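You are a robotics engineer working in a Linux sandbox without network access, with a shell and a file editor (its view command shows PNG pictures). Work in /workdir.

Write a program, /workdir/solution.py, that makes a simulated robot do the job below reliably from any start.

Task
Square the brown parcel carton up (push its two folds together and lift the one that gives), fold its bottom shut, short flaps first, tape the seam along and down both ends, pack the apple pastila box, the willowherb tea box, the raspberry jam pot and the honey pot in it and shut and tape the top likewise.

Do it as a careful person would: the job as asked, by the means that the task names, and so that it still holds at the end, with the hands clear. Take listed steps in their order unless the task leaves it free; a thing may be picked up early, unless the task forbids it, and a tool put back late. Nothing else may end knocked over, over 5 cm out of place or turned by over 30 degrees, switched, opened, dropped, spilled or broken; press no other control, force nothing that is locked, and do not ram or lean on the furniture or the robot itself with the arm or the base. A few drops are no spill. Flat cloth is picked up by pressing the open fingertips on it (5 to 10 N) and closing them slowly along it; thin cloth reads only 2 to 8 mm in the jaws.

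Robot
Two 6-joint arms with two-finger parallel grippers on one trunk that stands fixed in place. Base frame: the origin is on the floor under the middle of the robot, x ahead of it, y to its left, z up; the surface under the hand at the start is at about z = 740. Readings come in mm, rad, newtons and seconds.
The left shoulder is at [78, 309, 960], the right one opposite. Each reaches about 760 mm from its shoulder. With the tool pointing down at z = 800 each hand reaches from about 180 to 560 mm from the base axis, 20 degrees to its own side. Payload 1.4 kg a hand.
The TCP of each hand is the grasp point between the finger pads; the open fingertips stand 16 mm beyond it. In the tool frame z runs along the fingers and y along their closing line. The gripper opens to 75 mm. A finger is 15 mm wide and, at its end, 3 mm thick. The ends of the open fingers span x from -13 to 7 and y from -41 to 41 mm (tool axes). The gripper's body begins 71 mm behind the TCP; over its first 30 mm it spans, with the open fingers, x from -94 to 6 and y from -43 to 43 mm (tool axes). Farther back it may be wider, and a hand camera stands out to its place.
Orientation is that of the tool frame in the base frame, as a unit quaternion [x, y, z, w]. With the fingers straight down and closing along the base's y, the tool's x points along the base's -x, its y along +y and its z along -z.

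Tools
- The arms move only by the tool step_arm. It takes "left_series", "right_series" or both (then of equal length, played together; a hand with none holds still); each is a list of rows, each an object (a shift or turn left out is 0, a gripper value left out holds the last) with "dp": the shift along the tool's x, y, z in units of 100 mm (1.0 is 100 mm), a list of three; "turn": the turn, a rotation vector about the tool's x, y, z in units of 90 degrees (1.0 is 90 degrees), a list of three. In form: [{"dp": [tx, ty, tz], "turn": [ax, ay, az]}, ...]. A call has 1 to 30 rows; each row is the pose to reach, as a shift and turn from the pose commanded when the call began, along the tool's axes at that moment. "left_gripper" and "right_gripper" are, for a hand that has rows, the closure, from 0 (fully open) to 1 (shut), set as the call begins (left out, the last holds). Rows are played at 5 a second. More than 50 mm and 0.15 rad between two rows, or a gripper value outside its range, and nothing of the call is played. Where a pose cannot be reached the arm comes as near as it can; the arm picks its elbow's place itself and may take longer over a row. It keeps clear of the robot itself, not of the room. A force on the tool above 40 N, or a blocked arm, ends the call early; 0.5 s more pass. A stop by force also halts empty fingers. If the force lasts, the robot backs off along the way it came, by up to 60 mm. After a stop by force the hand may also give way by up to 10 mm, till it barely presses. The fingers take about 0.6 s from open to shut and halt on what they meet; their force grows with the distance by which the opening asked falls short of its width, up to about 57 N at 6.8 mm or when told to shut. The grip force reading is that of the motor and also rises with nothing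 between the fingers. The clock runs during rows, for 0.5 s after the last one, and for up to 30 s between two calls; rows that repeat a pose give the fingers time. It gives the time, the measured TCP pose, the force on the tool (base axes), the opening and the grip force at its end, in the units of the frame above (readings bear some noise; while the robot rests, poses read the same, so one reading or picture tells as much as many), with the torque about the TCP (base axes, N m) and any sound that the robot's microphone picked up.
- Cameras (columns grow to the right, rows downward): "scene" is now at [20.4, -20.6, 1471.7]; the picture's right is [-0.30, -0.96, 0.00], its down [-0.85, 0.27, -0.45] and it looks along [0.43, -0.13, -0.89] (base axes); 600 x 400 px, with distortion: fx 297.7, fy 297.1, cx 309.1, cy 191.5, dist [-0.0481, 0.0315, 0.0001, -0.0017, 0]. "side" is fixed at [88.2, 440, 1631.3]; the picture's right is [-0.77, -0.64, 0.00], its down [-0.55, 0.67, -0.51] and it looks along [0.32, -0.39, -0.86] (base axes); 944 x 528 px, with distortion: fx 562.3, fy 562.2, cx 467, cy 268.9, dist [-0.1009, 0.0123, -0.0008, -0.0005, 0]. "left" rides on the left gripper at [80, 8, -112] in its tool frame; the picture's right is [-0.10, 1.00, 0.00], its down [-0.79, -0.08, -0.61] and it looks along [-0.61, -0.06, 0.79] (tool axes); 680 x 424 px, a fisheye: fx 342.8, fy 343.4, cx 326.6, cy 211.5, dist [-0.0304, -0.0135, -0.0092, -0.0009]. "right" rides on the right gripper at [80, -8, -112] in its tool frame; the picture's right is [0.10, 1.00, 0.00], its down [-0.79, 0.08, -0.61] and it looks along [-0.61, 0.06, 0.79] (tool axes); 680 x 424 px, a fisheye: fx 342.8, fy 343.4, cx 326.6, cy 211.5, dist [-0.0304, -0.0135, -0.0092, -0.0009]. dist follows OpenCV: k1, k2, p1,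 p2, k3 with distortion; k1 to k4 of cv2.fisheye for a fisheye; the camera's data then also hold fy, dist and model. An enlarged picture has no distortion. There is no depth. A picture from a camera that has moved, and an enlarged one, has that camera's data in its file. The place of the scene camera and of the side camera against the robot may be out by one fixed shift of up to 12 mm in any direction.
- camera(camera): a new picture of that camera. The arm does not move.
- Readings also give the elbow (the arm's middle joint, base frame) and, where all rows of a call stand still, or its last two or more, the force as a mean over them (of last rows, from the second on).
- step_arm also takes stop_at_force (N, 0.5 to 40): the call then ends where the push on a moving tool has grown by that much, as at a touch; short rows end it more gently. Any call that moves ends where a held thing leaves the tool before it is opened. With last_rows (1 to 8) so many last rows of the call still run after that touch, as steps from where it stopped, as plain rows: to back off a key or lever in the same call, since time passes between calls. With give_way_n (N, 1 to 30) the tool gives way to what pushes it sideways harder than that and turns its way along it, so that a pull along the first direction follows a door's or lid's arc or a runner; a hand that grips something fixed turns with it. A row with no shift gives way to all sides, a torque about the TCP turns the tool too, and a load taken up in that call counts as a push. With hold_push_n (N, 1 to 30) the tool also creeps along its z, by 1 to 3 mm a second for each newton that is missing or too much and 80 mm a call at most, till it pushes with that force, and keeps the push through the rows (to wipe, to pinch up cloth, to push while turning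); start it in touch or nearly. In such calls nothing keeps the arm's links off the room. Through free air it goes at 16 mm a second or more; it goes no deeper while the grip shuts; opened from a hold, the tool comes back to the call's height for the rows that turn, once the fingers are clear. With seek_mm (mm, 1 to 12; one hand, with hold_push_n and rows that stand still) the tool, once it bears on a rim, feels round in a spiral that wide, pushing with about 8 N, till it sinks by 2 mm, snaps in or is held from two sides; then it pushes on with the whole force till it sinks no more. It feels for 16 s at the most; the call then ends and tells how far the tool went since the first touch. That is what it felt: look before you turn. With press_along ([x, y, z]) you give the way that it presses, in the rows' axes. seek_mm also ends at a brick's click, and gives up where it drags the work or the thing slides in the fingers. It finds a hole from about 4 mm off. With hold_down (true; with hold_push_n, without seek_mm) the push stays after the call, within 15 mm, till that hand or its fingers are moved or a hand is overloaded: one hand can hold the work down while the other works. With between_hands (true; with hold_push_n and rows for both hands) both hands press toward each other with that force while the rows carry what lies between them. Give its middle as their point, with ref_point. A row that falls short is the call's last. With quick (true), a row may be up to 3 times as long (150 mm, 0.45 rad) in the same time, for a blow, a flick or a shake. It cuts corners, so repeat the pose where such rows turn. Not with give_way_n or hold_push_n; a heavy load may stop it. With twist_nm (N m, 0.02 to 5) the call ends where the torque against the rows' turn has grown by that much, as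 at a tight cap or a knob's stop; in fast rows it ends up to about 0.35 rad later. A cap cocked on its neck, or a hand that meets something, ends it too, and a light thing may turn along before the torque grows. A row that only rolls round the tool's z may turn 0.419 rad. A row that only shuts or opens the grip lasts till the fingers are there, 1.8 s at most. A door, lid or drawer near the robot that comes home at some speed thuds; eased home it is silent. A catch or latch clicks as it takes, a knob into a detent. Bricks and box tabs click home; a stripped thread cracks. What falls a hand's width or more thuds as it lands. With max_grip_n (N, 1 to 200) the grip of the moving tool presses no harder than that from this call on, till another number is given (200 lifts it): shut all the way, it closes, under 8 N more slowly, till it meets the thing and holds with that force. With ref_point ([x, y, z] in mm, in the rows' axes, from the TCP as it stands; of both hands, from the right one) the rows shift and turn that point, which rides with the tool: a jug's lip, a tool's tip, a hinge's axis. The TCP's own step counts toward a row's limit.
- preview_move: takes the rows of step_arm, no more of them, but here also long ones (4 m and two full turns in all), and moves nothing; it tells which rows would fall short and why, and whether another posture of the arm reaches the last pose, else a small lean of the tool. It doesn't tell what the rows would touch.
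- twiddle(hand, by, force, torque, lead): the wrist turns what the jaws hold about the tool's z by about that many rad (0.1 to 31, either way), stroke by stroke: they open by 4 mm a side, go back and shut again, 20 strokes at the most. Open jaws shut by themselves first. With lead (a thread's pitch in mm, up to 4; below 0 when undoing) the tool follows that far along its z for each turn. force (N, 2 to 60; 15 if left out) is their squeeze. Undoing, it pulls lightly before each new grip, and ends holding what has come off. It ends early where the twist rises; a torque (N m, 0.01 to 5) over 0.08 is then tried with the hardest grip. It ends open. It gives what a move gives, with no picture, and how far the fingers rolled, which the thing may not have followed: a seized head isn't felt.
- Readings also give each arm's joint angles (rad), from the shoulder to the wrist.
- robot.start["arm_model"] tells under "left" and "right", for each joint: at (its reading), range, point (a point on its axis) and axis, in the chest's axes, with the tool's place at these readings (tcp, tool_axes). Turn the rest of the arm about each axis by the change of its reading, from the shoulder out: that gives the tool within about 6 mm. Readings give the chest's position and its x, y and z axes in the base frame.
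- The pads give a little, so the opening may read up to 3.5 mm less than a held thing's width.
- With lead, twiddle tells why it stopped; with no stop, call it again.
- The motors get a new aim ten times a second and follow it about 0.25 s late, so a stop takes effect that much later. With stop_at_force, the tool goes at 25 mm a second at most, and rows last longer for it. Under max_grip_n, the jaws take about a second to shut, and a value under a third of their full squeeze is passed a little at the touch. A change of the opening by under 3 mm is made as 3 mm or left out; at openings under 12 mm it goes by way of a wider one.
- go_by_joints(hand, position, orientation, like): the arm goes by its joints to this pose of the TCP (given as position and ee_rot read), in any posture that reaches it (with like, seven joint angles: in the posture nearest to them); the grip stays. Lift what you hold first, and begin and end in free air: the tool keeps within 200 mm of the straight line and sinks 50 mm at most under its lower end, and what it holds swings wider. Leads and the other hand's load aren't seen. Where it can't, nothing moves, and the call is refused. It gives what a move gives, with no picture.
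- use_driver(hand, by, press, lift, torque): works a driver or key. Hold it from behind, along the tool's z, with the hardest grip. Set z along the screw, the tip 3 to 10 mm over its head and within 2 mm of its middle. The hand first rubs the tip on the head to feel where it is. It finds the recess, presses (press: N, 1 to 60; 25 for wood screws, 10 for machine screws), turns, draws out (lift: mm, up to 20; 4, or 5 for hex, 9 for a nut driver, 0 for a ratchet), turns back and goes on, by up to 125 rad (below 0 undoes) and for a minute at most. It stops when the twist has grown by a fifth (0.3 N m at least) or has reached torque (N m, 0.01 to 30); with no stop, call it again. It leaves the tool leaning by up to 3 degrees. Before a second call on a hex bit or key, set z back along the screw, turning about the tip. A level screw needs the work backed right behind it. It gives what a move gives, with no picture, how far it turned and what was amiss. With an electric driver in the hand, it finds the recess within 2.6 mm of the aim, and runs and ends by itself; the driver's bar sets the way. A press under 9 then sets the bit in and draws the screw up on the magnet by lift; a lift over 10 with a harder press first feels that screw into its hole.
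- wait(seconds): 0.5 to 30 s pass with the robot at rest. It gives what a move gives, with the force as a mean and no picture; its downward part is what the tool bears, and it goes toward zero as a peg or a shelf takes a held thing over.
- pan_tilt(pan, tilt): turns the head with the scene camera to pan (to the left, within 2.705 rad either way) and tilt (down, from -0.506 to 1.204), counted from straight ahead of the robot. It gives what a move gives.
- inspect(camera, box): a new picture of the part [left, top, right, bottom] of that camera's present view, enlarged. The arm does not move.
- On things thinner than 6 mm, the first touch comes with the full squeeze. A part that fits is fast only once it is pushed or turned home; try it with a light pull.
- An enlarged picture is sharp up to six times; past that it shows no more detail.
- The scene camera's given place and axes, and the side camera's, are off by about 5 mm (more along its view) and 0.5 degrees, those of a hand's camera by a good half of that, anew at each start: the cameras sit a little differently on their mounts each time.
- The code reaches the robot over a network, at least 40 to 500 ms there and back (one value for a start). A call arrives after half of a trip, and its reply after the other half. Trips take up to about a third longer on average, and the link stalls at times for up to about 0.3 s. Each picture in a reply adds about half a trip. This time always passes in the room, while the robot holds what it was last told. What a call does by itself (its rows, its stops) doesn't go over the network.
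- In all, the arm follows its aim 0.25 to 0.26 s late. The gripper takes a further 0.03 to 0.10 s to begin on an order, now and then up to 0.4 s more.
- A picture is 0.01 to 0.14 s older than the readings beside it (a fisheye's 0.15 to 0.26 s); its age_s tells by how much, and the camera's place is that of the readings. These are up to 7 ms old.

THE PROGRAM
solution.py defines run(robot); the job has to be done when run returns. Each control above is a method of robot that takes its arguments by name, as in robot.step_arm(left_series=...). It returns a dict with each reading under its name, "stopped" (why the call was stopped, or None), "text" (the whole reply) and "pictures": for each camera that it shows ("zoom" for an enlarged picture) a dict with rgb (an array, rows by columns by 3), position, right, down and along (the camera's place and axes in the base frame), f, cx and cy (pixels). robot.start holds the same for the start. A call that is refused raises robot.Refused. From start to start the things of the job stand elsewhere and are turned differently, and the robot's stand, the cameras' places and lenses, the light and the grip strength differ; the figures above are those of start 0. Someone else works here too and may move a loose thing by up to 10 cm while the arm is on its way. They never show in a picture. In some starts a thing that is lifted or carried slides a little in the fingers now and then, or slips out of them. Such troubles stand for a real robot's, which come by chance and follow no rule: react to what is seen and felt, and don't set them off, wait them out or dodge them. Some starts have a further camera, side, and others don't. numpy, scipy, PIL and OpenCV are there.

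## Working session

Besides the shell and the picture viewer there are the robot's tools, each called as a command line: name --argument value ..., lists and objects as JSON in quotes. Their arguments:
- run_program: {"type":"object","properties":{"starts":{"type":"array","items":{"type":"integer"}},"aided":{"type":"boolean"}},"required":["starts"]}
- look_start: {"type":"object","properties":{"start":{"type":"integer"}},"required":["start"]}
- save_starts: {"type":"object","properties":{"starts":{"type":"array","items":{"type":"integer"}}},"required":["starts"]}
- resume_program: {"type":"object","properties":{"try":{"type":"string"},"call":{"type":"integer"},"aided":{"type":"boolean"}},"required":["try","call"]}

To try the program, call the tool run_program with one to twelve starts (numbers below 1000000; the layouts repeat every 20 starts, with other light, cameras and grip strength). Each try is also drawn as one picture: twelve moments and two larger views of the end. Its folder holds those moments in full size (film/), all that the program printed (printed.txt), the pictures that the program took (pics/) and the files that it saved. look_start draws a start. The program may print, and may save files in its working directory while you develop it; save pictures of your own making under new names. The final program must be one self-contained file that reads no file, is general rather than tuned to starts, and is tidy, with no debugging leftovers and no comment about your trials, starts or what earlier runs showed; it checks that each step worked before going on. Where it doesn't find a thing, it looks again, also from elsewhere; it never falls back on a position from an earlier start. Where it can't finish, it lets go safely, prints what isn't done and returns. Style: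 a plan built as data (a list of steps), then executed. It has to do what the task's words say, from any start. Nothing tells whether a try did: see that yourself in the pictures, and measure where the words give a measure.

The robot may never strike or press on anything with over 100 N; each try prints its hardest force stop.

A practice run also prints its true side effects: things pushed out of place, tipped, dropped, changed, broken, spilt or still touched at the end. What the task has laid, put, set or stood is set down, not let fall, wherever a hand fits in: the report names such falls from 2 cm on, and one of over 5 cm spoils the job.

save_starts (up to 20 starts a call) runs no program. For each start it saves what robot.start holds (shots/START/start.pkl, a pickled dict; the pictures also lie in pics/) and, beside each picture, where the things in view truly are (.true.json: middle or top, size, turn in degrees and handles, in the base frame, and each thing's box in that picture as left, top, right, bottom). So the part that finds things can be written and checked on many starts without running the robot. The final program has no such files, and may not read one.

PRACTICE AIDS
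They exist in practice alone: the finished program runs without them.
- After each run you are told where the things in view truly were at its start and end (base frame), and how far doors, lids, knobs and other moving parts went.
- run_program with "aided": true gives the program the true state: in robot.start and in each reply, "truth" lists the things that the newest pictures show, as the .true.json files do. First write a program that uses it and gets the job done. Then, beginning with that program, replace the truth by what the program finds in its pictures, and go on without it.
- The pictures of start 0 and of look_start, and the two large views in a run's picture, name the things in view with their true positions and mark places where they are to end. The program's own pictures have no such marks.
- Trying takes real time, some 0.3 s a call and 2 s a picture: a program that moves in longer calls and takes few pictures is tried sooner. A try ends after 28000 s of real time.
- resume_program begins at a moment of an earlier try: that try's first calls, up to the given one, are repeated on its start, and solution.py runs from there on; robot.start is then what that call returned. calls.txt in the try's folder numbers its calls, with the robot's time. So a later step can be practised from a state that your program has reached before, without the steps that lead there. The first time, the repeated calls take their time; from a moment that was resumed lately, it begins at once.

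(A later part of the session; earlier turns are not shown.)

```bash
cd /workdir && sed -n 1,400p src/d_job.py
```

```text
# ---------------------------------------------------------------- the job

PARKED = {"left": Goal(vec(280, 480, 980), heading(35, 80)),
          "right": Goal(vec(190, -570, 990), heading(-65, 80))}
LOOKING = {"left": Goal(vec(400, 40, 1060), heading(-35, 55)),
           "right": Goal(vec(380, -380, 1060), heading(-10, 55))}
# Joint angles from which a hand's camera sees the flat carton.
SURVEY = {
    "left": [(-44, 50, 51, 38, 105, 97), (-71, 35, 77, 63, 46, 101), (-73, 25, 99, 46, 46, 91),
             (-49, 12, 114, -5, 96, 103), (-40, 49, 50, 52, 132, -38), (-42, 43, 68, 66, 102, -70),
             (-29, 30, 99, 44, 143, -89), (-30, 43, 83, 8, 146, -87)],
    "right": [(-10, 17, 99, 74, 66, -28), (-14, -1, 107, 55, 77, -105), (47, 44, 92, 75, 145, -95),
              (65, 1, 127, 38, 141, -72), (27, 17, 100, 74, 112, 69), (-33, 49, 67, 69, 38, 82),
              (-41, 31, 121, 59, 29, 94), (-58, 3, 142, 14, 25, 91)]}
# Where the arms reach best for each part of the work.
FLAT_PLACE = Place(415, -210, 0)
LYING_PLACE = Place(410, -225, 0)
FOLDING_PLACE = Place(432, -180, 1)
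PACKING_PLACE = Place(315, -118, 22)
GUN_PLACE = Place(420, -620, 38)


class Job:
    """What is known of the robot and the things while the plan runs."""

    def __init__(self, robot):
        self.arms = Arms(robot)
        self.eyes = Eyes(robot, self.arms)
        self.carton, self.gun = Carton(Place(440, -160)), Gun(Place(470, -560))
        self.gun_home = self.gun_grasp = self.good_in_hand = None
        self.goods, self.packed = {}, set()           # those seen outside the carton; those in it
        self.attempt = 0

    def see(self, thing, hands_free=True, or_else=()):
        """Look for a thing from the head; failing that, with the arms away, and from the hands."""
        find = partial(self.eyes.find, thing, or_else=or_else,
                       others=[other for other in (self.carton, *self.goods.values()) if other.name != thing.name])
        found = find(40) if not or_else else None
        found = found or find(170)
        if found is None and hands_free:
            self.park(*HANDS)
            found = find(260)
            for hand in HANDS:
                if found is None:
                    self.arms.swing(**{hand: LOOKING[hand]}, hold=6)
                    found = find(view=self.eyes.from_hand(hand))
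                    self.park(hand)
        check(found, f"the {thing.name} is not seen as it should be")
        return found

    def see_carton(self, hands_free=True, **expected):
        self.carton = replace(self.carton, **expected)
        self.carton = self.see(self.carton, hands_free)
        return self.carton.place

    def see_gun(self):
        self.gun = self.see(self.gun)
        return self.gun.place

    def see_good(self, good):
        self.goods[good.name] = self.see(self.goods.get(good.name, good))
        return self.goods[good.name].place

    def park(self, *hands):
        away = {hand: PARKED[hand] for hand in hands if self.arms.goal[hand].rows_to(PARKED[hand], 20) > 1}
        if away:
            self.arms.swing(**away)

    def approach(self, place, see, hover, **options):
        """Bring the hands to their hover goals at a thing, till it is seen to have stayed put."""
        for _ in range(4):
            goals = hover(place)
            self.arms.swing(**goals, **options)
            place, before = see(), place
            if place.near(before, 12, 6):
                if any(self.arms.goal[hand].rows_to(goal, 20) > 1 for hand, goal in goals.items()):
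                    self.arms.swing(**goals)
                return place
        raise Trouble("a thing does not stay where it is")

    def holds(self, hand, width):
        return 0.8 * width - 2 < self.arms.opening(hand) < 1.3 * width + 2

    def pinch_flap(self, hand):
        self.arms.move(jaws={hand: 0}, hold=2, max_grip_n=200)
        check(self.holds(hand, CARD), f"the {hand} hand missed a flap")


def leaning(lean):
    """The turn that makes an upright thing lean toward x and y by these angles."""
    return turn(Y, lean[0]) @ turn(X, -lean[1])


def leaned_in(hand, point, R, spot=0 * Z):
    """A spot of the tool on a point, the hand leaning toward its shoulder as the reach demands."""
    toward = unit((SHOULDER[hand] - point)[:2])
    goals = [tip_at(point, leaning(toward * lean) @ R, spot) for lean in range(0, 40, 2)]
    return max(goals, key=lambda goal: min(room(hand, goal), 0.15))


def prodding(hand, place, point, lean, spot=FINGERTIP):
    """A fingertip on a point, from the hand's own side: the jaws lie along the place's y and the
    hand leans outward. It is pitched as steeply as the arm's reach allows."""
    tilt = place.R @ turn(X, -lean if hand == "left" else lean)
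    goals = [tip_at(point, tilt @ heading(0, pitch), spot) for pitch in range(86, 40, -3)]
    return max(goals, key=lambda goal: min(room(hand, goal), 0.3))


def from_end(place, side, lean, tipped=0.0, flip=1):
    """Tool axes for a hand at the carton's left (1) or right (-1) end with the jaws across the
    carton, leaning outward, the fingers tipped away from the robot. With flip -1 the sloping
    edge of the fingers is on the outside."""
    (c, s), (ct, st) = cos_sin(lean), cos_sin(tipped)
    down, outward = vec(st, 0, -ct), side * Y
    x, z = flip * (outward * c + down * s), down * c - outward * s
    return place.R @ np.c_[x, np.cross(z, x), z]


def look_around(job):
    """Find the things, and learn from the flat carton how hands and cameras truly stand."""
    arms, eyes = job.arms, job.eyes
    job.park(*HANDS)
    eyes.face_the_table()
    place, shots = job.see_carton(), []
    for hand in HANDS:
        for angles in SURVEY[hand]:
            arms.swing(**{hand: pose_of(hand, np.radians(angles))}, hold=6)
            shots.append((hand, arms.read_pose(hand), eyes.from_hand(hand)))
        job.park(hand)
    check(job.see_carton().near(place, 2, 1), "the carton was moved while it was measured")
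    job.carton = eyes.calibrate(job.carton, eyes.close_up(place.at(0, -WIDTH / 2), 215), shots)


# ---------------------------------------------------------------- squaring and turning the carton

def slide_flat_carton(job):
    """Draw the flat carton with two fingertips to where both hands have room at its folds."""
    arms = job.arms

    def fingers(place, height, force=0.0):
        point = place.at(0, -70, 2 * CARD + height)
        return leaned_in("right", point, heading(place.yaw, 90), FINGERTIP).pushing(-Z * force)

    for force in (6, 8, 10):
        place = job.approach(job.carton.place, job.see_carton, lambda at: {"right": fingers(at, 85)},
                             jaws={"right": 75})
        arms.move(right=[fingers(place, 15), fingers(place, 0, force)], step=15)
        arms.move(right=fingers(FLAT_PLACE, 0, force), step=12, within=50)
        arms.move(right=fingers(FLAT_PLACE, 70), step=20)
        if job.see_carton(place=FLAT_PLACE).near(FLAT_PLACE, 35, 9):
            return
    raise Trouble("the flat carton does not slide")


def open_carton(job):
    """Push the two folds together and lift the right one, which gives, till the walls stand."""
    arms, gape = job.arms, (15, 19, 11)[job.attempt % 3]
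    upper_finger = vec(4, gape / 2 + 2.5, 16)         # level with the fold when the other is on the table
    first = job.carton.corner if job.carton.corner > 6 else 0

    def tips(place, corner=0.0, gap=0.0, heights=(0.0, 0.0), force=0.0):
        c, s = cos_sin(corner)
        left = place.at(-10, LENGTH / 2 + gap, heights[0])
        right = place.at(-10, -LENGTH / 2 - WIDTH * c - gap, WIDTH * s + heights[1])
        push, down = unit(left - right) * force, Z * min(force, 2)
        planted = down + Z * force / 3 if corner < 70 else 0
        return {"left": prodding("left", place, left, 23 + corner / 10).pushing(-push * vec(1, 1, 0) - planted),
                "right": prodding("right", place, right, 24, upper_finger).pushing(
                    push if corner else push - down)}

    def too_far_apart():
        return (np.linalg.norm(arms.pose("left").tip - arms.pose("right").tip)
                - np.linalg.norm(arms.goal["left"].tip - arms.goal["right"].tip))

    place = job.approach(job.carton.place, job.see_carton, lambda at: tips(at, first, 14, (115, 90)),
                         jaws={"left": 0, "right": gape})
    arms.reach(**tips(place, first, 14, (20, 28)))
    arms.move(**tips(place, first, 14, (-8, 0)), step=10)
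    low = (arms.pose("left").tip[2] - TABLE,
           0 if first else (arms.pose("right").p + arms.pose("right").R @ upper_finger)[2] - TABLE)
    for force in (4,) if first else (6, 12, 18):
        arms.move(**tips(place, first, -3, low, force), step=5)
        check(too_far_apart() > -25, "a fingertip slipped off a fold")
    extra = 0.0
    for corner, force, at in ((20, 14, place), (38, 11, place), (52, 8, place), (64, 5, place),
                              (76, 4, LYING_PLACE), (90, 4, LYING_PLACE)):
        if corner > first:
            arms.move(**tips(at, corner, -3, (low[0] if at is place else 16, 0), force + extra), step=10, within=55)
            extra = np.clip(extra + 0.12 * (too_far_apart() + 5), -2, 8)
    job.see_carton(False, place=LYING_PLACE, corner=98)


def set_corners(job):
    """Press the walls over beyond the square and hold them there, so that they spring back to it."""
    arms, place = job.arms, job.carton.place

    def fold(corner, height=0.0):
        c, s = cos_sin(corner)
        return prodding("right", place, place.at(-10, -LENGTH / 2 - WIDTH * c, WIDTH * s + height), 24,
                        vec(4, 10, 16))

    def top(corner, height=0.0):
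        c, s = cos_sin(corner)
        return tip_at(place.at(0, 10 - WIDTH * c, 2 * CARD + WIDTH * s + height), from_end(place, 1, 55))

    beside = prodding("left", place, place.at(-10, 122, 60), 32)
    arms.move(right=fold(92).pushing(-Z * 3), left=arms.goal["left"].slack, step=15)
    arms.move(left=[beside, tip_at(place.at(0, 170, 180), top(90).R), top(110, 35)])
    arms.move(right=[fold(a).pushing(-Z * 3) for a in (102, 112)], step=12, jaws={"left": 50})
    arms.move(left=top(112).pushing(-Z * 3), step=15)
    arms.move(left=[top(a).pushing(-Z * 6) for a in (124, 135)], right=[fold(112, 20), fold(95, 50)], step=12)
    arms.wait(8)
    arms.move(left=[top(120), top(105), top(90, 5), top(90, 50)], step=12)
    job.park(*HANDS)
    job.see_carton(corner=90)
    check(job.carton.square, "the walls do not stay square")


def stand_carton(job, end_up, to):
    """Take it by the upper one of its near flaps and turn that end up."""
    arms = job.arms

    def on_flap(place, tilt, height=0.0, radius=48):
        c, s = cos_sin(tilt)
        along, across = LONG_HINGE + radius, WIDTH / 2 + CARD / 2
        point = place.at(across * s - along * c, 12,
                         (MIDDLE_HEIGHT[end_up] + along) * s + (MIDDLE_HEIGHT[""] + across) * c + height)
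        return tip_at(point, from_end(place, 1, 66, min(90 - tilt, 72)))

    job.park("right")
    place = job.approach(job.carton.place, job.see_carton, lambda at: {"left": on_flap(at, 0, 100, 88)},
                         jaws={"left": 50})
    arms.reach(left=on_flap(place, 0, 2, 85), step=20)
    arms.move(left=on_flap(place, 0, 2), step=12)
    arms.move(left=on_flap(place, 18, 15), jaws={"left": 22}, step=12)
    job.pinch_flap("left")
    arms.move(left=[on_flap(place, 40, 17), on_flap(FOLDING_PLACE, 70, 24), on_flap(to, 90, 28)], step=15)
    standing = on_flap(to, 90, 3)
    arms.move(left=standing, step=8)
    arms.move(jaws={"left": 30}, hold=2)
    arms.move(left=[standing.shifted(to.R @ vec(0, 25, 50)), standing.shifted(vec(-30, 130, 80))], step=20)
    job.see_carton(place=to, end_up=end_up)


def by_end_walls(place, height, gap=0.0, force=0.0, x=0.0):
    """The shut fingertips of both hands on the end walls."""
    return {hand: tip_at(place.at(x, side * (105 + gap), height),
                         place.R @ turn(X, -37 * side) @ heading(0, 62)).pushing(place.R @ Y * -side * force)
            for hand, side in zip(HANDS, (1, -1))}


def take_by_end_walls(job, height, force, x=0.0):
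    over = MIDDLE_HEIGHT[job.carton.end_up] + 130
    place = job.approach(job.carton.place, job.see_carton, lambda at: by_end_walls(at, over, 40),
                         jaws={"left": 0, "right": 0})
    job.arms.reach(**by_end_walls(place, height, 16, x=x))
    job.arms.move(**by_end_walls(place, height, 0, 1, x), step=8)
    job.arms.move(**by_end_walls(place, height, 0, force, x), step=8)


def leave_end_walls(job, place, height):
    job.arms.swing(**by_end_walls(place, height, 25), step=12)
    job.arms.move(**by_end_walls(place, 230, 50))


def shift_carton(job, to, force):
    """Slide the standing carton between the hands, unless it stands near enough."""
    height = 88
    for distance, angle in ((14, 5), (20, 7), (25, 9)):
        if job.carton.place.near(to, distance, angle):
            return
        take_by_end_walls(job, height, force)
        job.arms.reach(**by_end_walls(to, height + 3, 0, force), step=10)
        leave_end_walls(job, to, height)
        job.see_carton(place=to)
    check(job.carton.place.near(to, 30, 10), "the carton does not slide to its place")


def tip_carton(job):
    """Lift it between two fingertips near its front, so that it swings onto its side."""
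    arms, off_middle = job.arms, 46
    take_by_end_walls(job, 112, 6, -off_middle)
    arms.move(**by_end_walls(job.carton.place, 180, 0, 6, 10), step=8, hold=5)
    for height in (150, MIDDLE_HEIGHT[""] + off_middle - 4):
        arms.move(**by_end_walls(LYING_PLACE, height, 0, 6, -9), step=8)
    leave_end_walls(job, LYING_PLACE, height)
    job.see_carton(place=LYING_PLACE, end_up="", corner=90, flaps=FOLDS[0], taped=True)


# ---------------------------------------------------------------- folding the flaps

def across_short_flaps(carton, y, z, tipped=18, force=0.0):
    """The right hand's fingertips over the left short flap and its heel over the right one."""
    goal = tip_at(carton.at(-5, y, z), from_end(carton.place, -1, 37, tipped, -1))
    return goal.pushing(-Z * force).pushing(-Z * force, carton.at(-5, y - 110, z))


def fold_left_flap(job):
    """Bend it in the jaws, which does not push the walls askew, then press it on down."""
    arms, first = job.arms, job.carton.flaps[0]

    def on_flap(place, angle, lean, radius=48, gape=0.0, force=0.0, pitch=72):
        c, s = cos_sin(angle)
        point = replace(job.carton, place=place).at(-10, 101.75 - radius * s, radius * c - 2 * CARD)
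        return tip_at(point, place.R @ turn(X, lean) @ heading(0, pitch), vec(0, gape / 2, 16)).pushing(
            place.R @ vec(0, -min(c / 2, 0.25), -1) * force)

    job.park("left")
    flap = partial(on_flap, job.approach(job.carton.place, job.see_carton,
                                         lambda at: {"right": on_flap(at, first, 0, 98, pitch=58)},
                                         jaws={"right": 50}))
    arms.reach(right=flap(first, first), step=15)
    job.pinch_flap("right")
    arms.move(right=[flap(first, first, force=3), flap(28, 28, force=6)], step=10)
    check(job.holds("right", CARD), "the left flap is blocked")
    arms.move(right=[flap(a, a, force=6) for a in (45, 61)], step=10, within=20)
    arms.move(right=flap(76, 58, 52, 14, 6), jaws={"right": 14}, step=10)
    arms.move(right=[flap(92, 45, 52, 40, 5.5), flap(108, 35, 50, 40, 4.5)], jaws={"right": 40}, step=10, hold=8)
    arms.move(right=[flap(60, 35, 55, 40), flap(35, 25, 95, 40), flap(25, 10, 125, pitch=58)], step=20)
    job.see_carton(flaps=FOLDS[1])


def fold_right_flap(job):
    """Push it in against the left hand, which braces the other end."""
    arms, carton = job.arms, job.carton
    left = carton.place.R @ Y

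    def brace(gap, z=-22, force=0.0):
        return tip_at(carton.at(0, 105 + gap, z), from_end(carton.place, 1, 56)).pushing(-left * force)

    def on_flap(angle, radius, gap=0.0, force=0.0):
        c, s = cos_sin(angle)
        goal = across_short_flaps(carton, radius * s - 101.75 - (gap + 5) * c, radius * c + gap * s, 38 - angle / 5)
        return goal.shifted(carton.place.R @ X * 3).pushing((left * c - Z * s) * force)

    arms.swing(brace(45, 45), on_flap(0, 110, 35), jaws={"left": 60, "right": 0})
    arms.reach(brace(18), on_flap(0, 55, 18), step=20)
    for angle, force in ((10, 4), (35, 5.5), (65, 5), (95, 4)):
        arms.move(brace(0, force=max(force * cos_sin(angle)[0], 0)), on_flap(angle, 55, 0, force), step=10)
    arms.move([brace(20), brace(60, 45)], [on_flap(60, 60, 15), across_short_flaps(carton, -30, 65)], step=15)
    job.see_carton(False, flaps=FOLDS[2])


def hold_short_flaps(job):
    """Keep both down with the right hand, so that a long flap can pass over them."""
    arms, across = job.arms, partial(across_short_flaps, job.carton)
    if arms.goal["right"].rows_to(across(-30, 65), 50) > 2:
        arms.swing(right=across(-60, 110), jaws={"right": 0})
    arms.reach(right=across(62, 58))
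    arms.move(right=[across(62, 20), across(57, -3, force=2.5)], step=10, within=22)
    job.see_carton(False, flaps=(88, 92, 0, 0))


def on_long_flap(carton, side, angle, y=70, radius=51, force=0.0):
    """The left hand's jaws about the left corner of the far (1) or near (-1) long flap."""
    c, s = cos_sin(angle)
    hinge = vec(side * 71.75, y, -CARD)
    goal = tip_at(carton.at(*(hinge + radius * vec(-side * s, 0, c))),
                  from_end(carton.place, 1, 82, side * angle))
    return goal.pushing(-Z * force, carton.at(*hinge))


def take_long_flap(job, flap, angle):
    job.arms.swing(left=flap(angle, 165, 62), jaws={"left": 52})
    job.arms.reach(left=flap(angle, 125, 54))
    job.arms.move(left=flap(angle), step=15)
    job.pinch_flap("left")


def leave_long_flap(job, flap, angle):
    job.arms.move(left=flap(angle), step=15)
    job.arms.move(jaws={"left": 22}, hold=2)
    job.arms.move(left=flap(angle, 145, 60), step=20)


def spread_long_flaps(job):
    """Bend them a little outward, as they block the short ones when they lean in."""
    for side in (1, -1):
        flap = partial(on_long_flap, job.carton, side)
        take_long_flap(job, flap, 0)
        job.arms.move(left=[flap(0, force=8), flap(-20, force=8)], step=10, hold=10)
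        leave_long_flap(job, flap, -4)
        job.see_carton()


def fold_long_flap(job, side):
    """Take a long flap by its corner and crease it over the short ones."""
    arms, carton, index = job.arms, job.carton, 2 if side > 0 else 3
    flap = partial(on_long_flap, carton, side)
    take_long_flap(job, flap, carton.flaps[index])
    arms.move(left=[flap(a, force=1 + a / 8) for a in np.linspace(carton.flaps[index], 35, 4)[1:]], step=10, within=20)
    if side > 0:
        arms.move(right=[across_short_flaps(carton, *spot) for spot in ((45, 60), (20, 100), (-60, 100))], step=20)
    arms.move(left=[flap(a, force=1 + a / 8) for a in (50, 66, 80)], step=10)
    if arms.miss("left") > 10:
        arms.move(left=flap(73, force=10), step=10)
    arms.wait(25)
    arms.move(left=flap(62, force=4), step=15)
```

```bash
cd /workdir && sed -n 400,800p src/d_job.py
```

```text
    arms.move(left=flap(62, force=4), step=15)
    leave_long_flap(job, flap, 45)
    job.park("right")
    job.see_carton(flaps=FOLDS[index + 1])
    check(job.carton.flaps[index] > 25, "a long flap does not stay bent")


# ---------------------------------------------------------------- taping

def shift_gun(job, to):
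    """Carry the gun by the middle of its handle to another place on the table."""
    arms = job.arms

    def handle(place, height=0.0):
        return leaned_in("right", place.at(*HANDLE_MIDDLE) + Z * (GUN_HEIGHT + height), heading(place.yaw, 90))

    def carried(place, height):
        return handle(place, height).pushing(Z * GUN_WEIGHT, place.at(*GUN_MASS_CENTRE))

    job.park(*HANDS)
    place = job.approach(job.see_gun(), job.see_gun, lambda at: {"right": handle(at, 85)}, jaws={"right": 62})
    arms.reach(right=handle(place, 25), step=20)
    arms.move(right=handle(place), step=15, within=15)
    arms.move(jaws={"right": 0}, hold=3, max_grip_n=200)
    check(job.holds("right", HANDLE_WIDTH), "the hand missed the tape gun's handle")
    job.gun_home = job.gun_home or place
    arms.move(right=[carried(place, 30), carried(to, 30)], step=20)
    arms.move(right=[carried(to, 3), handle(to, -2)], step=10)
    arms.move(jaws={"right": 62}, hold=2)
    arms.move(right=handle(to, 90))
    job.gun = Gun(to)
    job.park("right")
    check(job.see_gun().near(to, 25, 10), "the tape gun did not come to its place")


def return_gun(job):
    shift_gun(job, job.gun_home)


def gun_at(job, roller, R, push=0 * Z):
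    """The right hand's goal that puts the gun's roller on a point, with R as the gun's axes."""
    goal = Goal(roller + R @ (job.gun_grasp.p - ROLLER), R @ job.gun_grasp.R)
    return goal.pushing(Z * GUN_WEIGHT, roller + R @ (GUN_MASS_CENTRE - ROLLER)).pushing(push, roller)


def gun_lying(job, place, height):
    return gun_at(job, place.at(*ROLLER) + Z * (GUN_HEIGHT + height), place.R)


def gun_taping(job, y, z, tilt=0.0, push=(0.0, 0.0)):
    """The gun upright in the plane of the seam, its handle tilted toward the left end."""
    c, s = cos_sin(tilt)
    nose, R = vec(0, -s, -c), job.carton.place.R
    return gun_at(job, job.carton.at(0, y, z), R @ np.c_[nose, np.cross(-X, nose), -X], R @ vec(0, *push))


def take_gun(job):
    """Grip the neck of its handle so that the hand is level when the gun is upright."""
    arms = job.arms

    def neck(place, height=0.0):
        return Goal(place.at(*HANDLE_NECK) + Z * (GUN_HEIGHT + height), heading(place.yaw + 180, 90))

    def gun_laid_ready():
        if not job.see_gun().near(GUN_PLACE, 25, 10):
            shift_gun(job, GUN_PLACE)
        return job.gun.place

    job.park(*HANDS)
    place = job.approach(gun_laid_ready(), gun_laid_ready, lambda at: {"right": neck(at, 100)}, jaws={"right": 62})
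    arms.reach(right=neck(place, 30), step=20)
    arms.move(right=neck(place), step=15, within=15)
    arms.move(jaws={"right": 0}, hold=3, max_grip_n=200)
    check(job.holds("right", HANDLE_WIDTH), "the hand missed the tape gun's handle")
    job.gun_grasp = Goal(HANDLE_NECK, heading(180, 90))
    job.eyes.in_hand["right"] = placed(GUN_HULL, job.gun_grasp.inverse.p, job.gun_grasp.inverse.R)
    arms.move(right=gun_lying(job, place, 120), step=20)


def put_gun(job):
    arms = job.arms
    if arms.goal["right"].R[2, 2] > -0.7:
        arms.swing(right=gun_taping(job, -260, 60))
    arms.swing(right=gun_lying(job, GUN_PLACE, 120))
    arms.move(right=gun_lying(job, GUN_PLACE, 20), step=16, within=80)
    lying = gun_lying(job, GUN_PLACE, 0)
    arms.move(right=[lying, lying.slack], step=8, within=80)
    arms.move(jaws={"right": 62}, hold=2)
    job.gun, job.gun_grasp, job.eyes.in_hand["right"] = Gun(GUN_PLACE), None, None
    arms.move(right=lying.slack.shifted(Z * 110))


def roller_at(job, goal):
    """Where the roller is for this pose of the hand, along the carton's y and z."""
    roller = goal @ job.gun_grasp.inverse @ Goal(ROLLER, np.eye(3))
    return (job.carton.place.R.T @ (roller.p - job.carton.at()))[1:]


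def roll(job, *goals):
    """Lead the roller through these goals, and give by how much it ends off the last."""
    job.arms.move(right=list(goals), step=8)
    off = roller_at(job, job.arms.pose("right")) - roller_at(job, goals[-1])
    check(np.abs(off).max() < 18 and job.holds("right", HANDLE_WIDTH), "the tape gun's roller is off its way")
    return off


def press_roller(job, y, z, tilt, push):
    """Press the roller on the carton, and give by how much that surface is off."""
    way, off = unit(vec(*push)), 0.0
    while abs(off) < 24:
        beyond = roll(job, gun_taping(job, *(vec(y, z) + off * way), tilt, push)) @ way
        off += beyond
        if abs(beyond) < 4 or off * beyond <= 0:
            return off * way.sum()
    raise Trouble("the roller does not bear on the carton")


def tape_seam(job):
    """While the left hand holds the flaps shut, roll the tape up the right end and along the seam."""
    arms, gun = job.arms, partial(gun_taping, job)

    def holder(y, z, force=0.0):
        x = FLAP * np.diff(np.sin(np.radians(job.carton.flaps[2:])))[0] / 2 * (z > 25)
        return tip_at(job.carton.at(x, y, z), from_end(job.carton.place, 1, 48)).pushing(-Z * force)

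    arms.swing(left=holder(70, 85), right=gun(-260, 20), jaws={"left": 75})
    check(job.see_carton(False).near(FOLDING_PLACE, 35, 11), "the carton has left its place")
    arms.reach(left=holder(55, 65))
    arms.move(left=holder(55, 30, 1), step=10)
    arms.move(jaws={"left": 50}, hold=2)
    arms.move(left=[holder(55, 15, 7), holder(55, 0, 19)], step=8)
    check(abs(arms.pose("left").tip[2] - job.carton.at()[2]) < 8, "the long flaps are not held shut")
    job.see_carton(False, flaps=FOLDS[-1])
    arms.reach(right=gun(-135, -TAB), step=20)
    arms.heard = ""
    dy = press_roller(job, -116, -TAB, 0, (4.3, 0))
    roll(job, gun(dy - 116, -10, 0, (4.3, 0)))
    roll(job, gun(dy - 118, -8), gun(dy - 118, 16), gun(dy - 95, 18))
    dz = press_roller(job, dy - 92, 12, 0, (0, -4.5))
    roll(job, gun(dy - 45, dz + 12, 0, (0, -5)))
    check("rip" in arms.heard, "the tape does not unroll")
    arms.move(left=[holder(55, 10), holder(70, 70), holder(230, 70)], step=20)
    job.park("left")
    roll(job, gun(dy + 92, dz + 12, 0, (0, -5)))
    roll(job, gun(dy + 92, dz + 20))


def tape_left_end(job):
    """Tilt the gun over the edge, roll it down the wall and draw it away, which cuts the tape."""
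    arms, gun = job.arms, partial(gun_taping, job)

    def holder(z, yaw=-73, pitch=49, y=40):
        return tip_at(job.carton.at(-15, y, z), heading(yaw, pitch, -66))

    tilt = 92
    over_the_gun = [tip_at(vec(500, 180, 1100), heading(-15, 30, -55)), holder(170, -56, 30, 15),
                    holder(70, -64, 42, 20)]
    arms.move(right=[gun(100, 25, 45), gun(112, 22, tilt), gun(128, 15, tilt)], step=12)
    arms.reach(right=gun(126, -10, tilt), step=10)
    arms.swing(left=over_the_gun[0], jaws={"left": 0})
    arms.move(left=over_the_gun[1:])
    arms.move(left=[holder(15), holder(1).pushing(vec(0, 1.5, -11))], step=15, within=20)
    dy = press_roller(job, 116, -10, tilt, (-4.3, 0))
    roll(job, gun(dy + 116, -TAB - 3, tilt, (-4.3, 0)))
    arms.move(right=gun(dy + 124, -TAB - 3, tilt), step=8)
    arms.move(left=[holder(15), *over_the_gun[::-1]], step=25)
    job.park("left")
    arms.move(right=[gun(150, -35, 60), gun(180, 0, 30), gun(180, 50)], step=15)
    arms.move(right=gun(-150, 70))


def check_tape(job):
    """See that tape lies all along the seam and down both ends."""
    job.park(*HANDS)
    place, carton = job.see_carton(), job.carton
    check(shows_tape(job.eyes.close_up(carton.at(), 140), carton, [(y, 0) for y in range(-90, 91, 10)]),
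          "tape is missing along the seam")
    job.arms.swing(**by_end_walls(place, carton.at()[2] - TABLE + 15, 65, x=-35), hold=2)
    for hand, y in zip(HANDS, (104, -104)):
        check(shows_tape(job.eyes.from_hand(hand), carton, [(y, z) for z in (-12, -24, -36)]),
              f"tape is missing down the {hand} end")


# ---------------------------------------------------------------- packing

def about_good(good, place, height=0.0, held=False):
    """The left hand about a good outside the carton, as upright as the arm's reach allows. Once
    held, the good leans with the hand, about its foot."""
    upright = heading(-20 if good.round else wrap(place.yaw, 180) - 90, 90)
    pivot = good.grip_height if held else 8
    return leaned_in("left", place.at(z=BOARD + good.grip_height - pivot + height), upright, pivot * Z)


def pick_good(job, good):
    """Grip it gently from above."""
    arms, grip = job.arms, partial(about_good, good)
    job.park(*HANDS)
    place = job.approach(job.see_good(good), partial(job.see_good, good), lambda at: {"left": grip(at, 105)},
                         jaws={"left": 75 if good.size[2] > 50 else 66})
    arms.reach(left=grip(place, 45), step=20)
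    arms.move(left=grip(place), step=12, within=14)
    arms.move(jaws={"left": 0}, hold=5, max_grip_n=good.squeeze)
    check(job.holds("left", good.size[0]), f"the hand missed the {good.name}")
    job.good_in_hand = job.goods[good.name]
    settled, lifted = (grip(place, height, True).pushing(Z * good.weight) for height in (12, 105))
    arms.follow({"left": [settled]}, step=5, hold=5)      # ends early if the jaws close further
    arms.move(left=lifted, step=15)
    check(job.holds("left", good.size[0]), f"the {good.name} has slipped out of the hand")


def pack_good(job, good):
    """Lower it into its corner of the carton, leaning so that the hand clears the flaps."""
    arms = job.arms

    def holding(foot, yaw, lean):
        return leaned_in("left", foot, leaning(lean) @ heading(yaw, 90), good.grip_height * Z)

    def slot(height, inward=0.0, load=1):
        foot = place.at(*vec(*good.slot) * (1 - inward), 2 * CARD + height)
        return holding(foot, place.yaw + good.hand_yaw, place.R[:2, :2] @ good.lean).pushing(Z * good.weight * load)

    def lower(*spots, within):
        arms.move(left=[slot(*spot) for spot in spots], step=12, within=within)
        check(job.holds("left", good.size[0]), f"the {good.name} has slipped out of the hand")

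    place = job.see_carton(False)
    check(place.near(PACKING_PLACE, 35, 12), "the carton has left its place")
    arms.swing(left=holding(vec(370, 60, TABLE + 205), -45, (-16, 13)))
    arms.swing(left=slot(195, 0.4))
    arms.reach(left=slot(185, 0.4))
    lower((150, 0.35), (120, 0.25), within=25)
    lower((90, 0.1), (50,), within=25)
    lower((15,), (3, 0, 0), within=28)
    arms.move(jaws={"left": good.size[0] + 10}, hold=3)
    job.good_in_hand = None
    job.packed.add(job.goods.pop(good.name).name)
    arms.move(left=[slot(*spot, 0) for spot in ((40, 0), (80, 0.2), (120, 0.4), (185, 0.4))], step=20)


def put_good_back(job):
    good, job.good_in_hand = job.good_in_hand, None
    job.arms.swing(left=about_good(good, good.place, 105, True))
    job.arms.move(left=about_good(good, good.place, 0, True), step=12)
    job.arms.move(jaws={"left": good.size[0] + 20}, hold=3)
    job.arms.move(left=about_good(good, good.place, 105), step=20)


# ---------------------------------------------------------------- when a step goes wrong

def back_off(job, hand):
    """Draw a hand back along its fingers, raise it and swing it outward."""
    arms, pose = job.arms, job.arms.pose(hand)
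    keep = hand == "left" and job.good_in_hand and job.holds(hand, job.good_in_hand.size[0])
    if pose.rows_to(PARKED[hand], 40) > 2:
        arms.swing(**{hand: pose}, jaws={} if keep else {hand: min(arms.opening(hand) + 16, 75)}, hold=2)
        rise = np.clip(job.carton.place.at(z=200)[2] - pose.tip[2], 0, 200) * (pose.R[2, 2] < -0.9)
        clear = leaned_in(hand, pose.p - pose.R[:, 2] * (0 if rise else 55) + Z * (rise + 10), pose.R)
        arms.follow({hand: [clear if room(hand, clear) > 0 else pose]}, step=20)
        q = joints(hand, arms.pose(hand))
        while pose_of(hand, q).tip[2] < TABLE + 310 and q[1] > -0.5:
            q[1] -= 0.05
        arms.swing(**{hand: pose_of(hand, q)})
        arms.swing(**{hand: pose_of(hand, np.r_[joints(hand, PARKED[hand])[0], q[1:]])})
    if keep:
        put_good_back(job)
    job.park(hand)


def lift_gun_off(job):
    arms, pose = job.arms, job.arms.pose("right")
    y, z = roller_at(job, pose)
    if abs(y) < 200:
        held = pose.pushing(Z * GUN_WEIGHT, (pose @ job.gun_grasp.inverse).p)
        out = job.carton.place.R @ Y * np.sign(y) * 25 * (z < 5)
        arms.swing(right=held.shifted(out))
        arms.move(right=[held.shifted(out + Z * (80 - z)), gun_taping(job, y, 90), gun_taping(job, -200, 90)], step=20)


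def let_go(job):
    """Set down what the hands hold and bring them clear of everything."""
    with suppress(Trouble):
        back_off(job, "left")
    with suppress(Trouble):
        if job.gun_grasp and job.holds("right", HANDLE_WIDTH):
            lift_gun_off(job)
            put_gun(job)
        job.gun_grasp = job.eyes.in_hand["right"] = None
        back_off(job, "right")


def take_stock(job):
    check(not job.gun_grasp, "the tape gun is still in the hand")
    job.park(*HANDS)
    job.carton = job.see(job.carton, or_else=job.carton.other_states)


# ---------------------------------------------------------------- the plan

class Step:
    """An action with its arguments. It is left out if its stage begins with a carton for which
    the condition does not hold."""

    def __init__(self, action, *arguments, when=lambda job: True):
        self.action, self.arguments, self.when = action, arguments, when


def lies(job):
    return not job.carton.end_up


def unsquared(job):
    return lies(job) and not job.carton.square


def stands_up(flap):
    return lambda job: job.carton.flaps[flap] < 30


def shutting(force):
    return [Step(shift_carton, FOLDING_PLACE, force),
            Step(spread_long_flaps, when=lambda job: job.attempt and stands_up(1)(job)),
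            Step(fold_left_flap, when=stands_up(0)),
            Step(fold_right_flap, when=stands_up(1)),
            Step(hold_short_flaps, when=stands_up(2)),
            Step(fold_long_flap, 1, when=stands_up(2)),
            Step(fold_long_flap, -1, when=stands_up(3)),
            Step(shift_carton, FOLDING_PLACE, force),
            Step(take_gun), Step(tape_seam), Step(tape_left_end), Step(put_gun), Step(check_tape)]


def packing(good):
    def outside(job):
        return good.name not in job.packed

    return [Step(shift_carton, PACKING_PLACE, 10, when=lambda job: not job.carton.place.near(PACKING_PLACE, 28, 10)),
            Step(pick_good, good, when=outside),
            Step(pack_good, good, when=outside)]


PLAN = [
    ("look round", [Step(look_around)]),
    ("lay the tape gun ready", [Step(shift_gun, GUN_PLACE)]),
    ("square the carton up", [
        Step(slide_flat_carton, when=lambda job: lies(job) and job.carton.corner < 15),
        Step(open_carton, when=unsquared),
        Step(set_corners, when=unsquared),
        Step(stand_carton, "bottom", FOLDING_PLACE, when=lies)]),
    ("shut and tape the bottom", shutting(4)),
    ("turn the carton upright", [
        Step(tip_carton, when=lambda job: job.carton.end_up == "bottom"),
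        Step(stand_carton, "top", PACKING_PLACE, when=lambda job: job.carton.end_up != "top")]),
    *[("pack the " + good.name, packing(good)) for good in (PASTILA, TEA, JAM, HONEY)],
    ("shut and tape the top", shutting(12)),
    ("put the tape gun back", [Step(return_gun)]),
]
ATTEMPTS = 5


def carry_out(job, name, steps):
    """Do the steps of a stage; where one goes wrong, let go, look, and begin the stage anew."""
    for job.attempt in range(ATTEMPTS):
        try:
            if job.attempt:
                take_stock(job)
            for step in [step for step in steps if step.when(job)]:
                step.action(job, *step.arguments)
            return True
        except (Trouble, job.arms.robot.Refused) as trouble:
            print(f"{name}: {trouble}")
            let_go(job)
    return False


def run(robot):
    job = Job(robot)
    for done, (name, steps) in enumerate(PLAN):
        if not carry_out(job, name, steps):
            tidied = job.gun_home is None or carry_out(job, *PLAN[-1])
            print("Not done: " + "; ".join(name for name, _ in PLAN[done:-1 if tidied else None]))
            return
    print("The carton is packed, shut and taped.")
```

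```bash
cd /workdir && cat src/z_dev.py; cat dev/v6.py; echo ----; cat dev/ds.py; cat sum.sh l.sh last.sh pic.sh; cat dev/grip2.py; cat /tmp/x.py
```

```text
# ================================================================ DEV HARNESS
import pickle, glob, json, os, traceback, time
np.set_printoptions(precision=1, suppress=True, linewidth=200)
def I(v): return '(' + ','.join(f'{round(float(np.nan_to_num(x, nan=-999)))}' for x in v) + ')'
def log(*a, **k):
    with open('log.txt', 'a') as f: f.write(' '.join(map(str, a)) + '\n')
print = log
def tstate(T, n):
    N = {k.replace('brown parcel carton', 'c'): t for k, t in T.items() if t['n'] == n}; o = ''
    if 'c' in N: c = N['c']; o += f"c{I(c['centre'])} y{c['yaw'] + 90:.0f} t{c['tilt']:.0f}"
    for k, t in sorted(N.items()):
        if 'now' in t and abs(t['now']) > 2.5 and abs(t['now'] - 90) > 0.7 and 'back wall' not in k and not ('right wall' in k and 'c left wall' in N): o += ' ' + ''.join(w[0] for w in k.split()[1:3]) + f"{t['now']:.0f}"
    return o
class Proxy:
    def __init__(s, robot):
        s.robot, s.start, s.Refused, s.n, s.T, s.calls, s.job = robot, robot.start, robot.Refused, 0, {}, [], None
        s.take(robot.start)
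    def take(s, r):
        for t in r.get('truth', []): s.T[t['name']] = dict(t, n=s.n)
    def __getattr__(s, name):
        def call(**kw):
            r = getattr(s.robot, name)(**kw); s.n += 1; s.take(r)
            s.calls.append(dict({k: v for k, v in r.items() if k not in ('pictures', 'text')}, n=s.n, call=name))
            for cam, p in r.get('pictures', {}).items():
                cv2.imwrite(f'v{s.n:03d}_{cam}.png', p['rgb'][..., ::-1]); s.calls[-1]['pic'] = {k: v for k, v in p.items() if k != 'rgb'}
            if name == 'step_arm':
                o = f'[{s.n}] ' + [f.name + ':' + str(f.lineno) for f in traceback.extract_stack() if f.name not in ('call', 'play', '<genexpr>', 'move', 'swing', 'reach', 'follow', 'roll', 'lower')][-1]
                for h in HANDS:
                    if h + '_series' in kw:
                        m = s.job.arms.skew[h].true(Goal(vec(*r[h + '_position']), Rotation.from_quat(r[h + '_ee_rot']).as_matrix()))
                        o += f" {h[0].upper()}{I(m.tip)} e{I(m.tip - s.job.arms.goal[h].tip)} F{I(r[h + '_ft_force'])} o{r[h + '_opening']:.0f}"
                extra = [l[:130] for l in r['text'].split('\n') if 'out of reach' in l or l.startswith(('heard', 'stopped'))]
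                log(o, '|', tstate(s.T, s.n), *extra)
            return r
        return call
_lead = Arms.lead
def lead(self, hand, goal):
    q, m = solve_joints(hand, goal)
    if m < 0 and getattr(lead, 'n', None) != self.robot.n: lead.n = self.robot.n; log(f'   !! reach {hand} {I(goal.p)} q{I(np.degrees(q))} {m:.2f}')
    return _lead(self, hand, goal)
Arms.lead = lead
_find = Eyes.find
def find(self, thing, *a, **k):
    P = self.robot
    if getattr(P.robot, 'dry', False) is True: return P.robot.find(thing)
    FITS.clear(); f = _find(self, thing, *a, **k); q = ' '.join(f'{r[1][0]:.1f}/{r[2][0]:.2f}' for r in FITS[:4])
    t = next((t for n, t in P.T.items() if n.endswith(thing.name)), None); o = ''
    if f and t:
        C = vec(*t['centre'])
        if thing.name == 'carton' and (f.end_up or f.taped): C = (C + P.T['brown parcel carton back wall']['centre']) / 2
        o = ' err' + I([f.place.x - C[0], f.place.y - C[1], wrap(f.place.yaw - t['yaw'], 90) * (len(f.turns) > 1)])
        if thing.name == 'carton': o += f' k{f.corner:.0f} f{I(f.flaps)}'
    log(f'[{P.n}] . see', thing.name, I((f.place.x, f.place.y, f.place.yaw)) + o if f else 'NONE', q); return f
Eyes.find = find; _fit = fit; FITS = []
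def fit(*a, **k): FITS.append(_fit(*a, **k)); return FITS[-1]
class Saver(pickle.Pickler):
    def persistent_id(s, o):
        if isinstance(o, Proxy): return 'robot'
        if isinstance(o, type) and globals().get(o.__name__) is o and o.__module__ == __name__: return o.__name__
class Halt(BaseException): pass
_run, _Job = run, Job
def run(robot):
    P = Proxy(robot); first = 0; G = globals()
    if RESUME:
        class Loader(pickle.Unpickler):
            def persistent_load(s, k): return P if k == 'robot' else globals()[k]
        first = RESUME[1]; job, P.n, P.T = Loader(open(glob.glob(f'/workdir/runs/{RESUME[0]}*/ck{first}.pkl')[0], 'rb')).load()
        fresh = _Job(P)
        for a, b in ((job, fresh), (job.arms, fresh.arms), (job.eyes, fresh.eyes)):
            for k, v in vars(b).items(): vars(a).setdefault(k, v)
    else: job = _Job(P)
    P.job = job; i = 0; plan = []
    def logged(i, action):
        def act(job, *a):
            if not os.path.exists(f'ck{i}.pkl'): Saver(open(f'ck{i}.pkl', 'wb')).dump((job, P.n, P.T))
            log(f'=== {i} @{P.n} {action.__name__} t={job.arms.reading["clock"]:.0f} cpu={time.process_time():.0f}' + ' retry' * (job.attempt > 0))
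            if i >= STOP: raise Halt
            action(job, *a)
        return act
    for name, steps in PLAN:
        plan.append((name, [Step(logged(i + k, st.action), *st.arguments, when=lambda job, st=st, n=i + k: (n >= first or job.attempt > 0) and st.when(job)) for k, st in enumerate(steps)])); i += len(steps)
    try:
        for name, steps in plan:
            if not carry_out(job, 'TROUBLE ' + name, steps): log('GAVE UP'); break
        else: log(f'=== {i} @{P.n} ALL DONE t={job.arms.reading["clock"]:.0f}')
    except Halt: pass
    except Exception: log('CRASH', traceback.format_exc()[-900:])
    try: job.eyes.close_up(job.carton.place.at(z=90), 200); robot.pan_tilt(pan=2.6, tilt=-0.5)
    except Exception: pass
    pickle.dump(P.calls, open('calls.pkl', 'wb'))
ATTEMPTS = 3
exec(open('/workdir/dev/v.py').read())
from scipy.optimize import least_squares
np.set_printoptions(precision=2)
rows=pickle.load(open('view/rows.pkl','rb')); h='right'
def twist(a,b): return np.r_[(b.p-a.p)/1000,rotvec(b.R@a.R.T)]
def model(kind,x,q):
    q1=q+Skew(h).offsets(q)+np.radians(x[:6]); P=pose_of(h,q1); T=small_motion(x[6:12],SHOULDER[h])@P; a,b=x[18:20]
    if kind=='rigid': return T
    J=jacobian(h,q1); t=twist(P,T); d=np.linalg.solve(J,t)
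    if kind=='lin': pass
    if kind=='clip': d=np.clip(d,-np.radians(10+a),np.radians(10+a))
    if kind=='max': d*=min(1,np.radians(10+a)/np.abs(d).max())
    if kind=='norm': d*=min(1,np.radians(15+a)/np.linalg.norm(d))
    if kind=='tanh': L=np.radians(15+a); n=np.linalg.norm(d); d*=np.tanh(n/L)*L/n
    if kind=='dls':
        W=np.diag([1,1,1,*[0.3*np.exp(b/5)]*3]); A=W@J; lam=0.03*np.exp(a/5); d=A.T@np.linalg.solve(A@A.T+lam**2*np.eye(6),W@t)
    return pose_of(h,q1+d)
def res(x,kind):
    o=[]
    for q,p,R,tp,tR in rows:
        t=twist(model(kind,x,q)@small_motion(x[12:18]),Goal(tp,tR)); o.append(np.r_[t[:3]*1000,np.degrees(t[3:])*4])
    return np.array(o)
sp=np.r_[[3]*3,[8]*3,[40]*3,[2]*3,[2]*3,[.3]*3,20,20]
for kind in sys.argv[1:]:
    x0=np.r_[0,0,1,9,-2,0,46,-12,8,0,0,0,np.zeros(8)]+.01
    s=least_squares(lambda x:np.r_[res(x,kind).ravel(),x/sp],x0,max_nfev=25); r=res(s.x,kind)
    print(kind,np.sqrt((r**2).mean(0)),s.x)
----
"""dataset of logged looks: looks(run glob, name) -> (tag, view with arms hidden, truth dict, job at the step's start, log line)"""
exec(open('/workdir/dev/v.py').read())
import re, os
def ck(d,k,r):
    class Loader(pickle.Unpickler):
        def persistent_load(s,key): return r if key=='robot' else globals()[key]
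    return Loader(open(f'{d}/ck{k}.pkl','rb')).load()[0]
def looks(pattern,name):
    for d in sorted(glob.glob('/workdir/runs/'+pattern)):
        if not os.path.exists(d+'/ck1.pkl'): continue
        r=Replay(d); step=0
        for l in open(d+'/log.txt'):
            m=re.match(r'=== (\d+)',l)
            if m: step=int(m[1])
            m=re.match(r'\[(\d+)\] \. see '+name,l)
            if not m or step==0: continue
            n=int(m[1]); job=ck(d,step,r); r.arms.skew=job.arms.skew; r.eyes.mount=job.eyes.mount; r.eyes.in_hand=getattr(job.eyes,'in_hand',r.eyes.in_hand); r.go(n)
            p=r.camera()['pictures']
            if 'zoom' not in p: continue
            T={t['name']:t for c in r.C if c['n']<=n for t in c.get('truth',[])}
            yield f"{d.split('/')[-1]}/{n}", r.eyes.without_arms(View(p['zoom'],job.eyes.mount['scene'])), T, job, l
def wire(view,shape,im=None):
    im=view.rgb[...,::-1].copy() if im is None else im
    for b in shape:
        for a in range(3):
            for s in((-.5,-.5),(-.5,.5),(.5,-.5),(.5,.5)):
                c=b[0]+s[0]*b[1+(a+1)%3]+s[1]*b[1+(a+2)%3]; u,v=view.project([c-b[1+a]/2,c+b[1+a]/2])
                cv2.line(im,tuple(u.round().astype(int).tolist()),tuple(v.round().astype(int).tolist()),(0,255,0),1)
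    return im
def sheet(ims,cols,w=440,f='/workdir/view/a.png'):
    ims=[cv2.resize(i,(w,w*ims[0].shape[0]//ims[0].shape[1]),interpolation=cv2.INTER_AREA) for i in ims]
    ims+=[ims[0]*0]*(-len(ims)%cols); cv2.imwrite(f,np.vstack([np.hstack(ims[i:i+cols]) for i in range(0,len(ims),cols)]))
#!/bin/bash
# sum.sh RUN [n]: outcome of each start, with n lines before each trouble
cd /workdir; for d in $(ls -d runs/$1* | sort -V); do echo "## $d $(grep -E 'ALL DONE|GAVE UP|CRASH' $d/log.txt)"; grep -E -B${2:-0} "TROUBLE" $d/log.txt | grep -v '^--' | cut -c1-200; done
#!/bin/bash
# l.sh k [from-pattern] [to-pattern]: compact log, truth shown only when it changes
./last.sh ${1:-1} | sed -n "/${2:-.}/,/${3:-ZZZZ}/p" | python3 -c "
import sys
last=''
for l in sys.stdin:
    l=l.rstrip()
    if l.startswith('['): p=l.split(' '); l=' '.join(p[:1]+p[2:])
    a,_,b=l.partition(' | ')
    print((a if b==last or not b else l)[:190]); last=b or last
"
#!/bin/bash
# last.sh [k-th last run] [grep pattern]
cd /workdir; d=$(ls -d runs/* | sort -V | tail -${1:-1} | head -1); echo "#### $d"; grep -E "${2:-.}" $d/log.txt | cut -c1-${CUT:-300}
#!/bin/bash
# pic.sh k cols width n1 n2 ... (call numbers; none = all zooms)
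cd /workdir; d=$(ls -d runs/* | sort -V | tail -${1:-1} | head -1); c=$2; w=$3; shift 3
if [ $# = 0 ]; then f=$(ls $d/v*_zoom.png | tail -${N:-16}); else f=$(for n in "$@"; do ls $d/v$(printf %03d $n)_*.png; done); fi
rm -f view/a.png; python3 dev/mont.py view/a.png $c $w $f
exec(open('/workdir/dev/ds.py').read())
for d in sys.argv[1:]:
    if not os.path.exists(d+'/ck15.pkl'): continue
    r=Replay(d); job=ck(d,1,r); L=open(d+'/log.txt').read().split('=== 14 ')[1].split('=== 18')[0]
    def n(pat,k=0):
        m=re.findall(r'\[(\d+)\] '+pat,L); return int(m[k]) if len(m)>k else -1
    o=f"{d[5:]:12s} z{job.arms.skew['right'].zeros[1:5]}"
    for k in (n(r'take_gun.* o22'),n('tape_seam'),n('press_roller')-1,n('tape_left_end'),n('tape_left_end',1)):
        c=next((c for c in r.C if c['n']==k),{}); t=next((t for t in c.get('truth',[]) if t['name']=='red tape gun'),None)
        if t:
            r.arms.reading=c; g=job.arms.skew['right'].true(r.arms.read_pose('right')); o+=f" {(g.R.T@(vec(*t['centre'])-g.p)).round().astype(int)}{t['tilt']}"
    print(o)
_tg=take_gun
def take_gun(job):
    _tg(job); r=job.arms.robot; r.camera(camera='right'); job.eyes.close_up(job.arms.pose('right').p,220)
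    job.arms.swing(right=gun_taping(job,-260,20),hold=3); r.camera(camera='right'); job.eyes.close_up(job.arms.pose('right').p-60*Z,200)
for n,ss in PLAN:
    for s in ss:
        if s.action is _tg: s.action=take_gun
```

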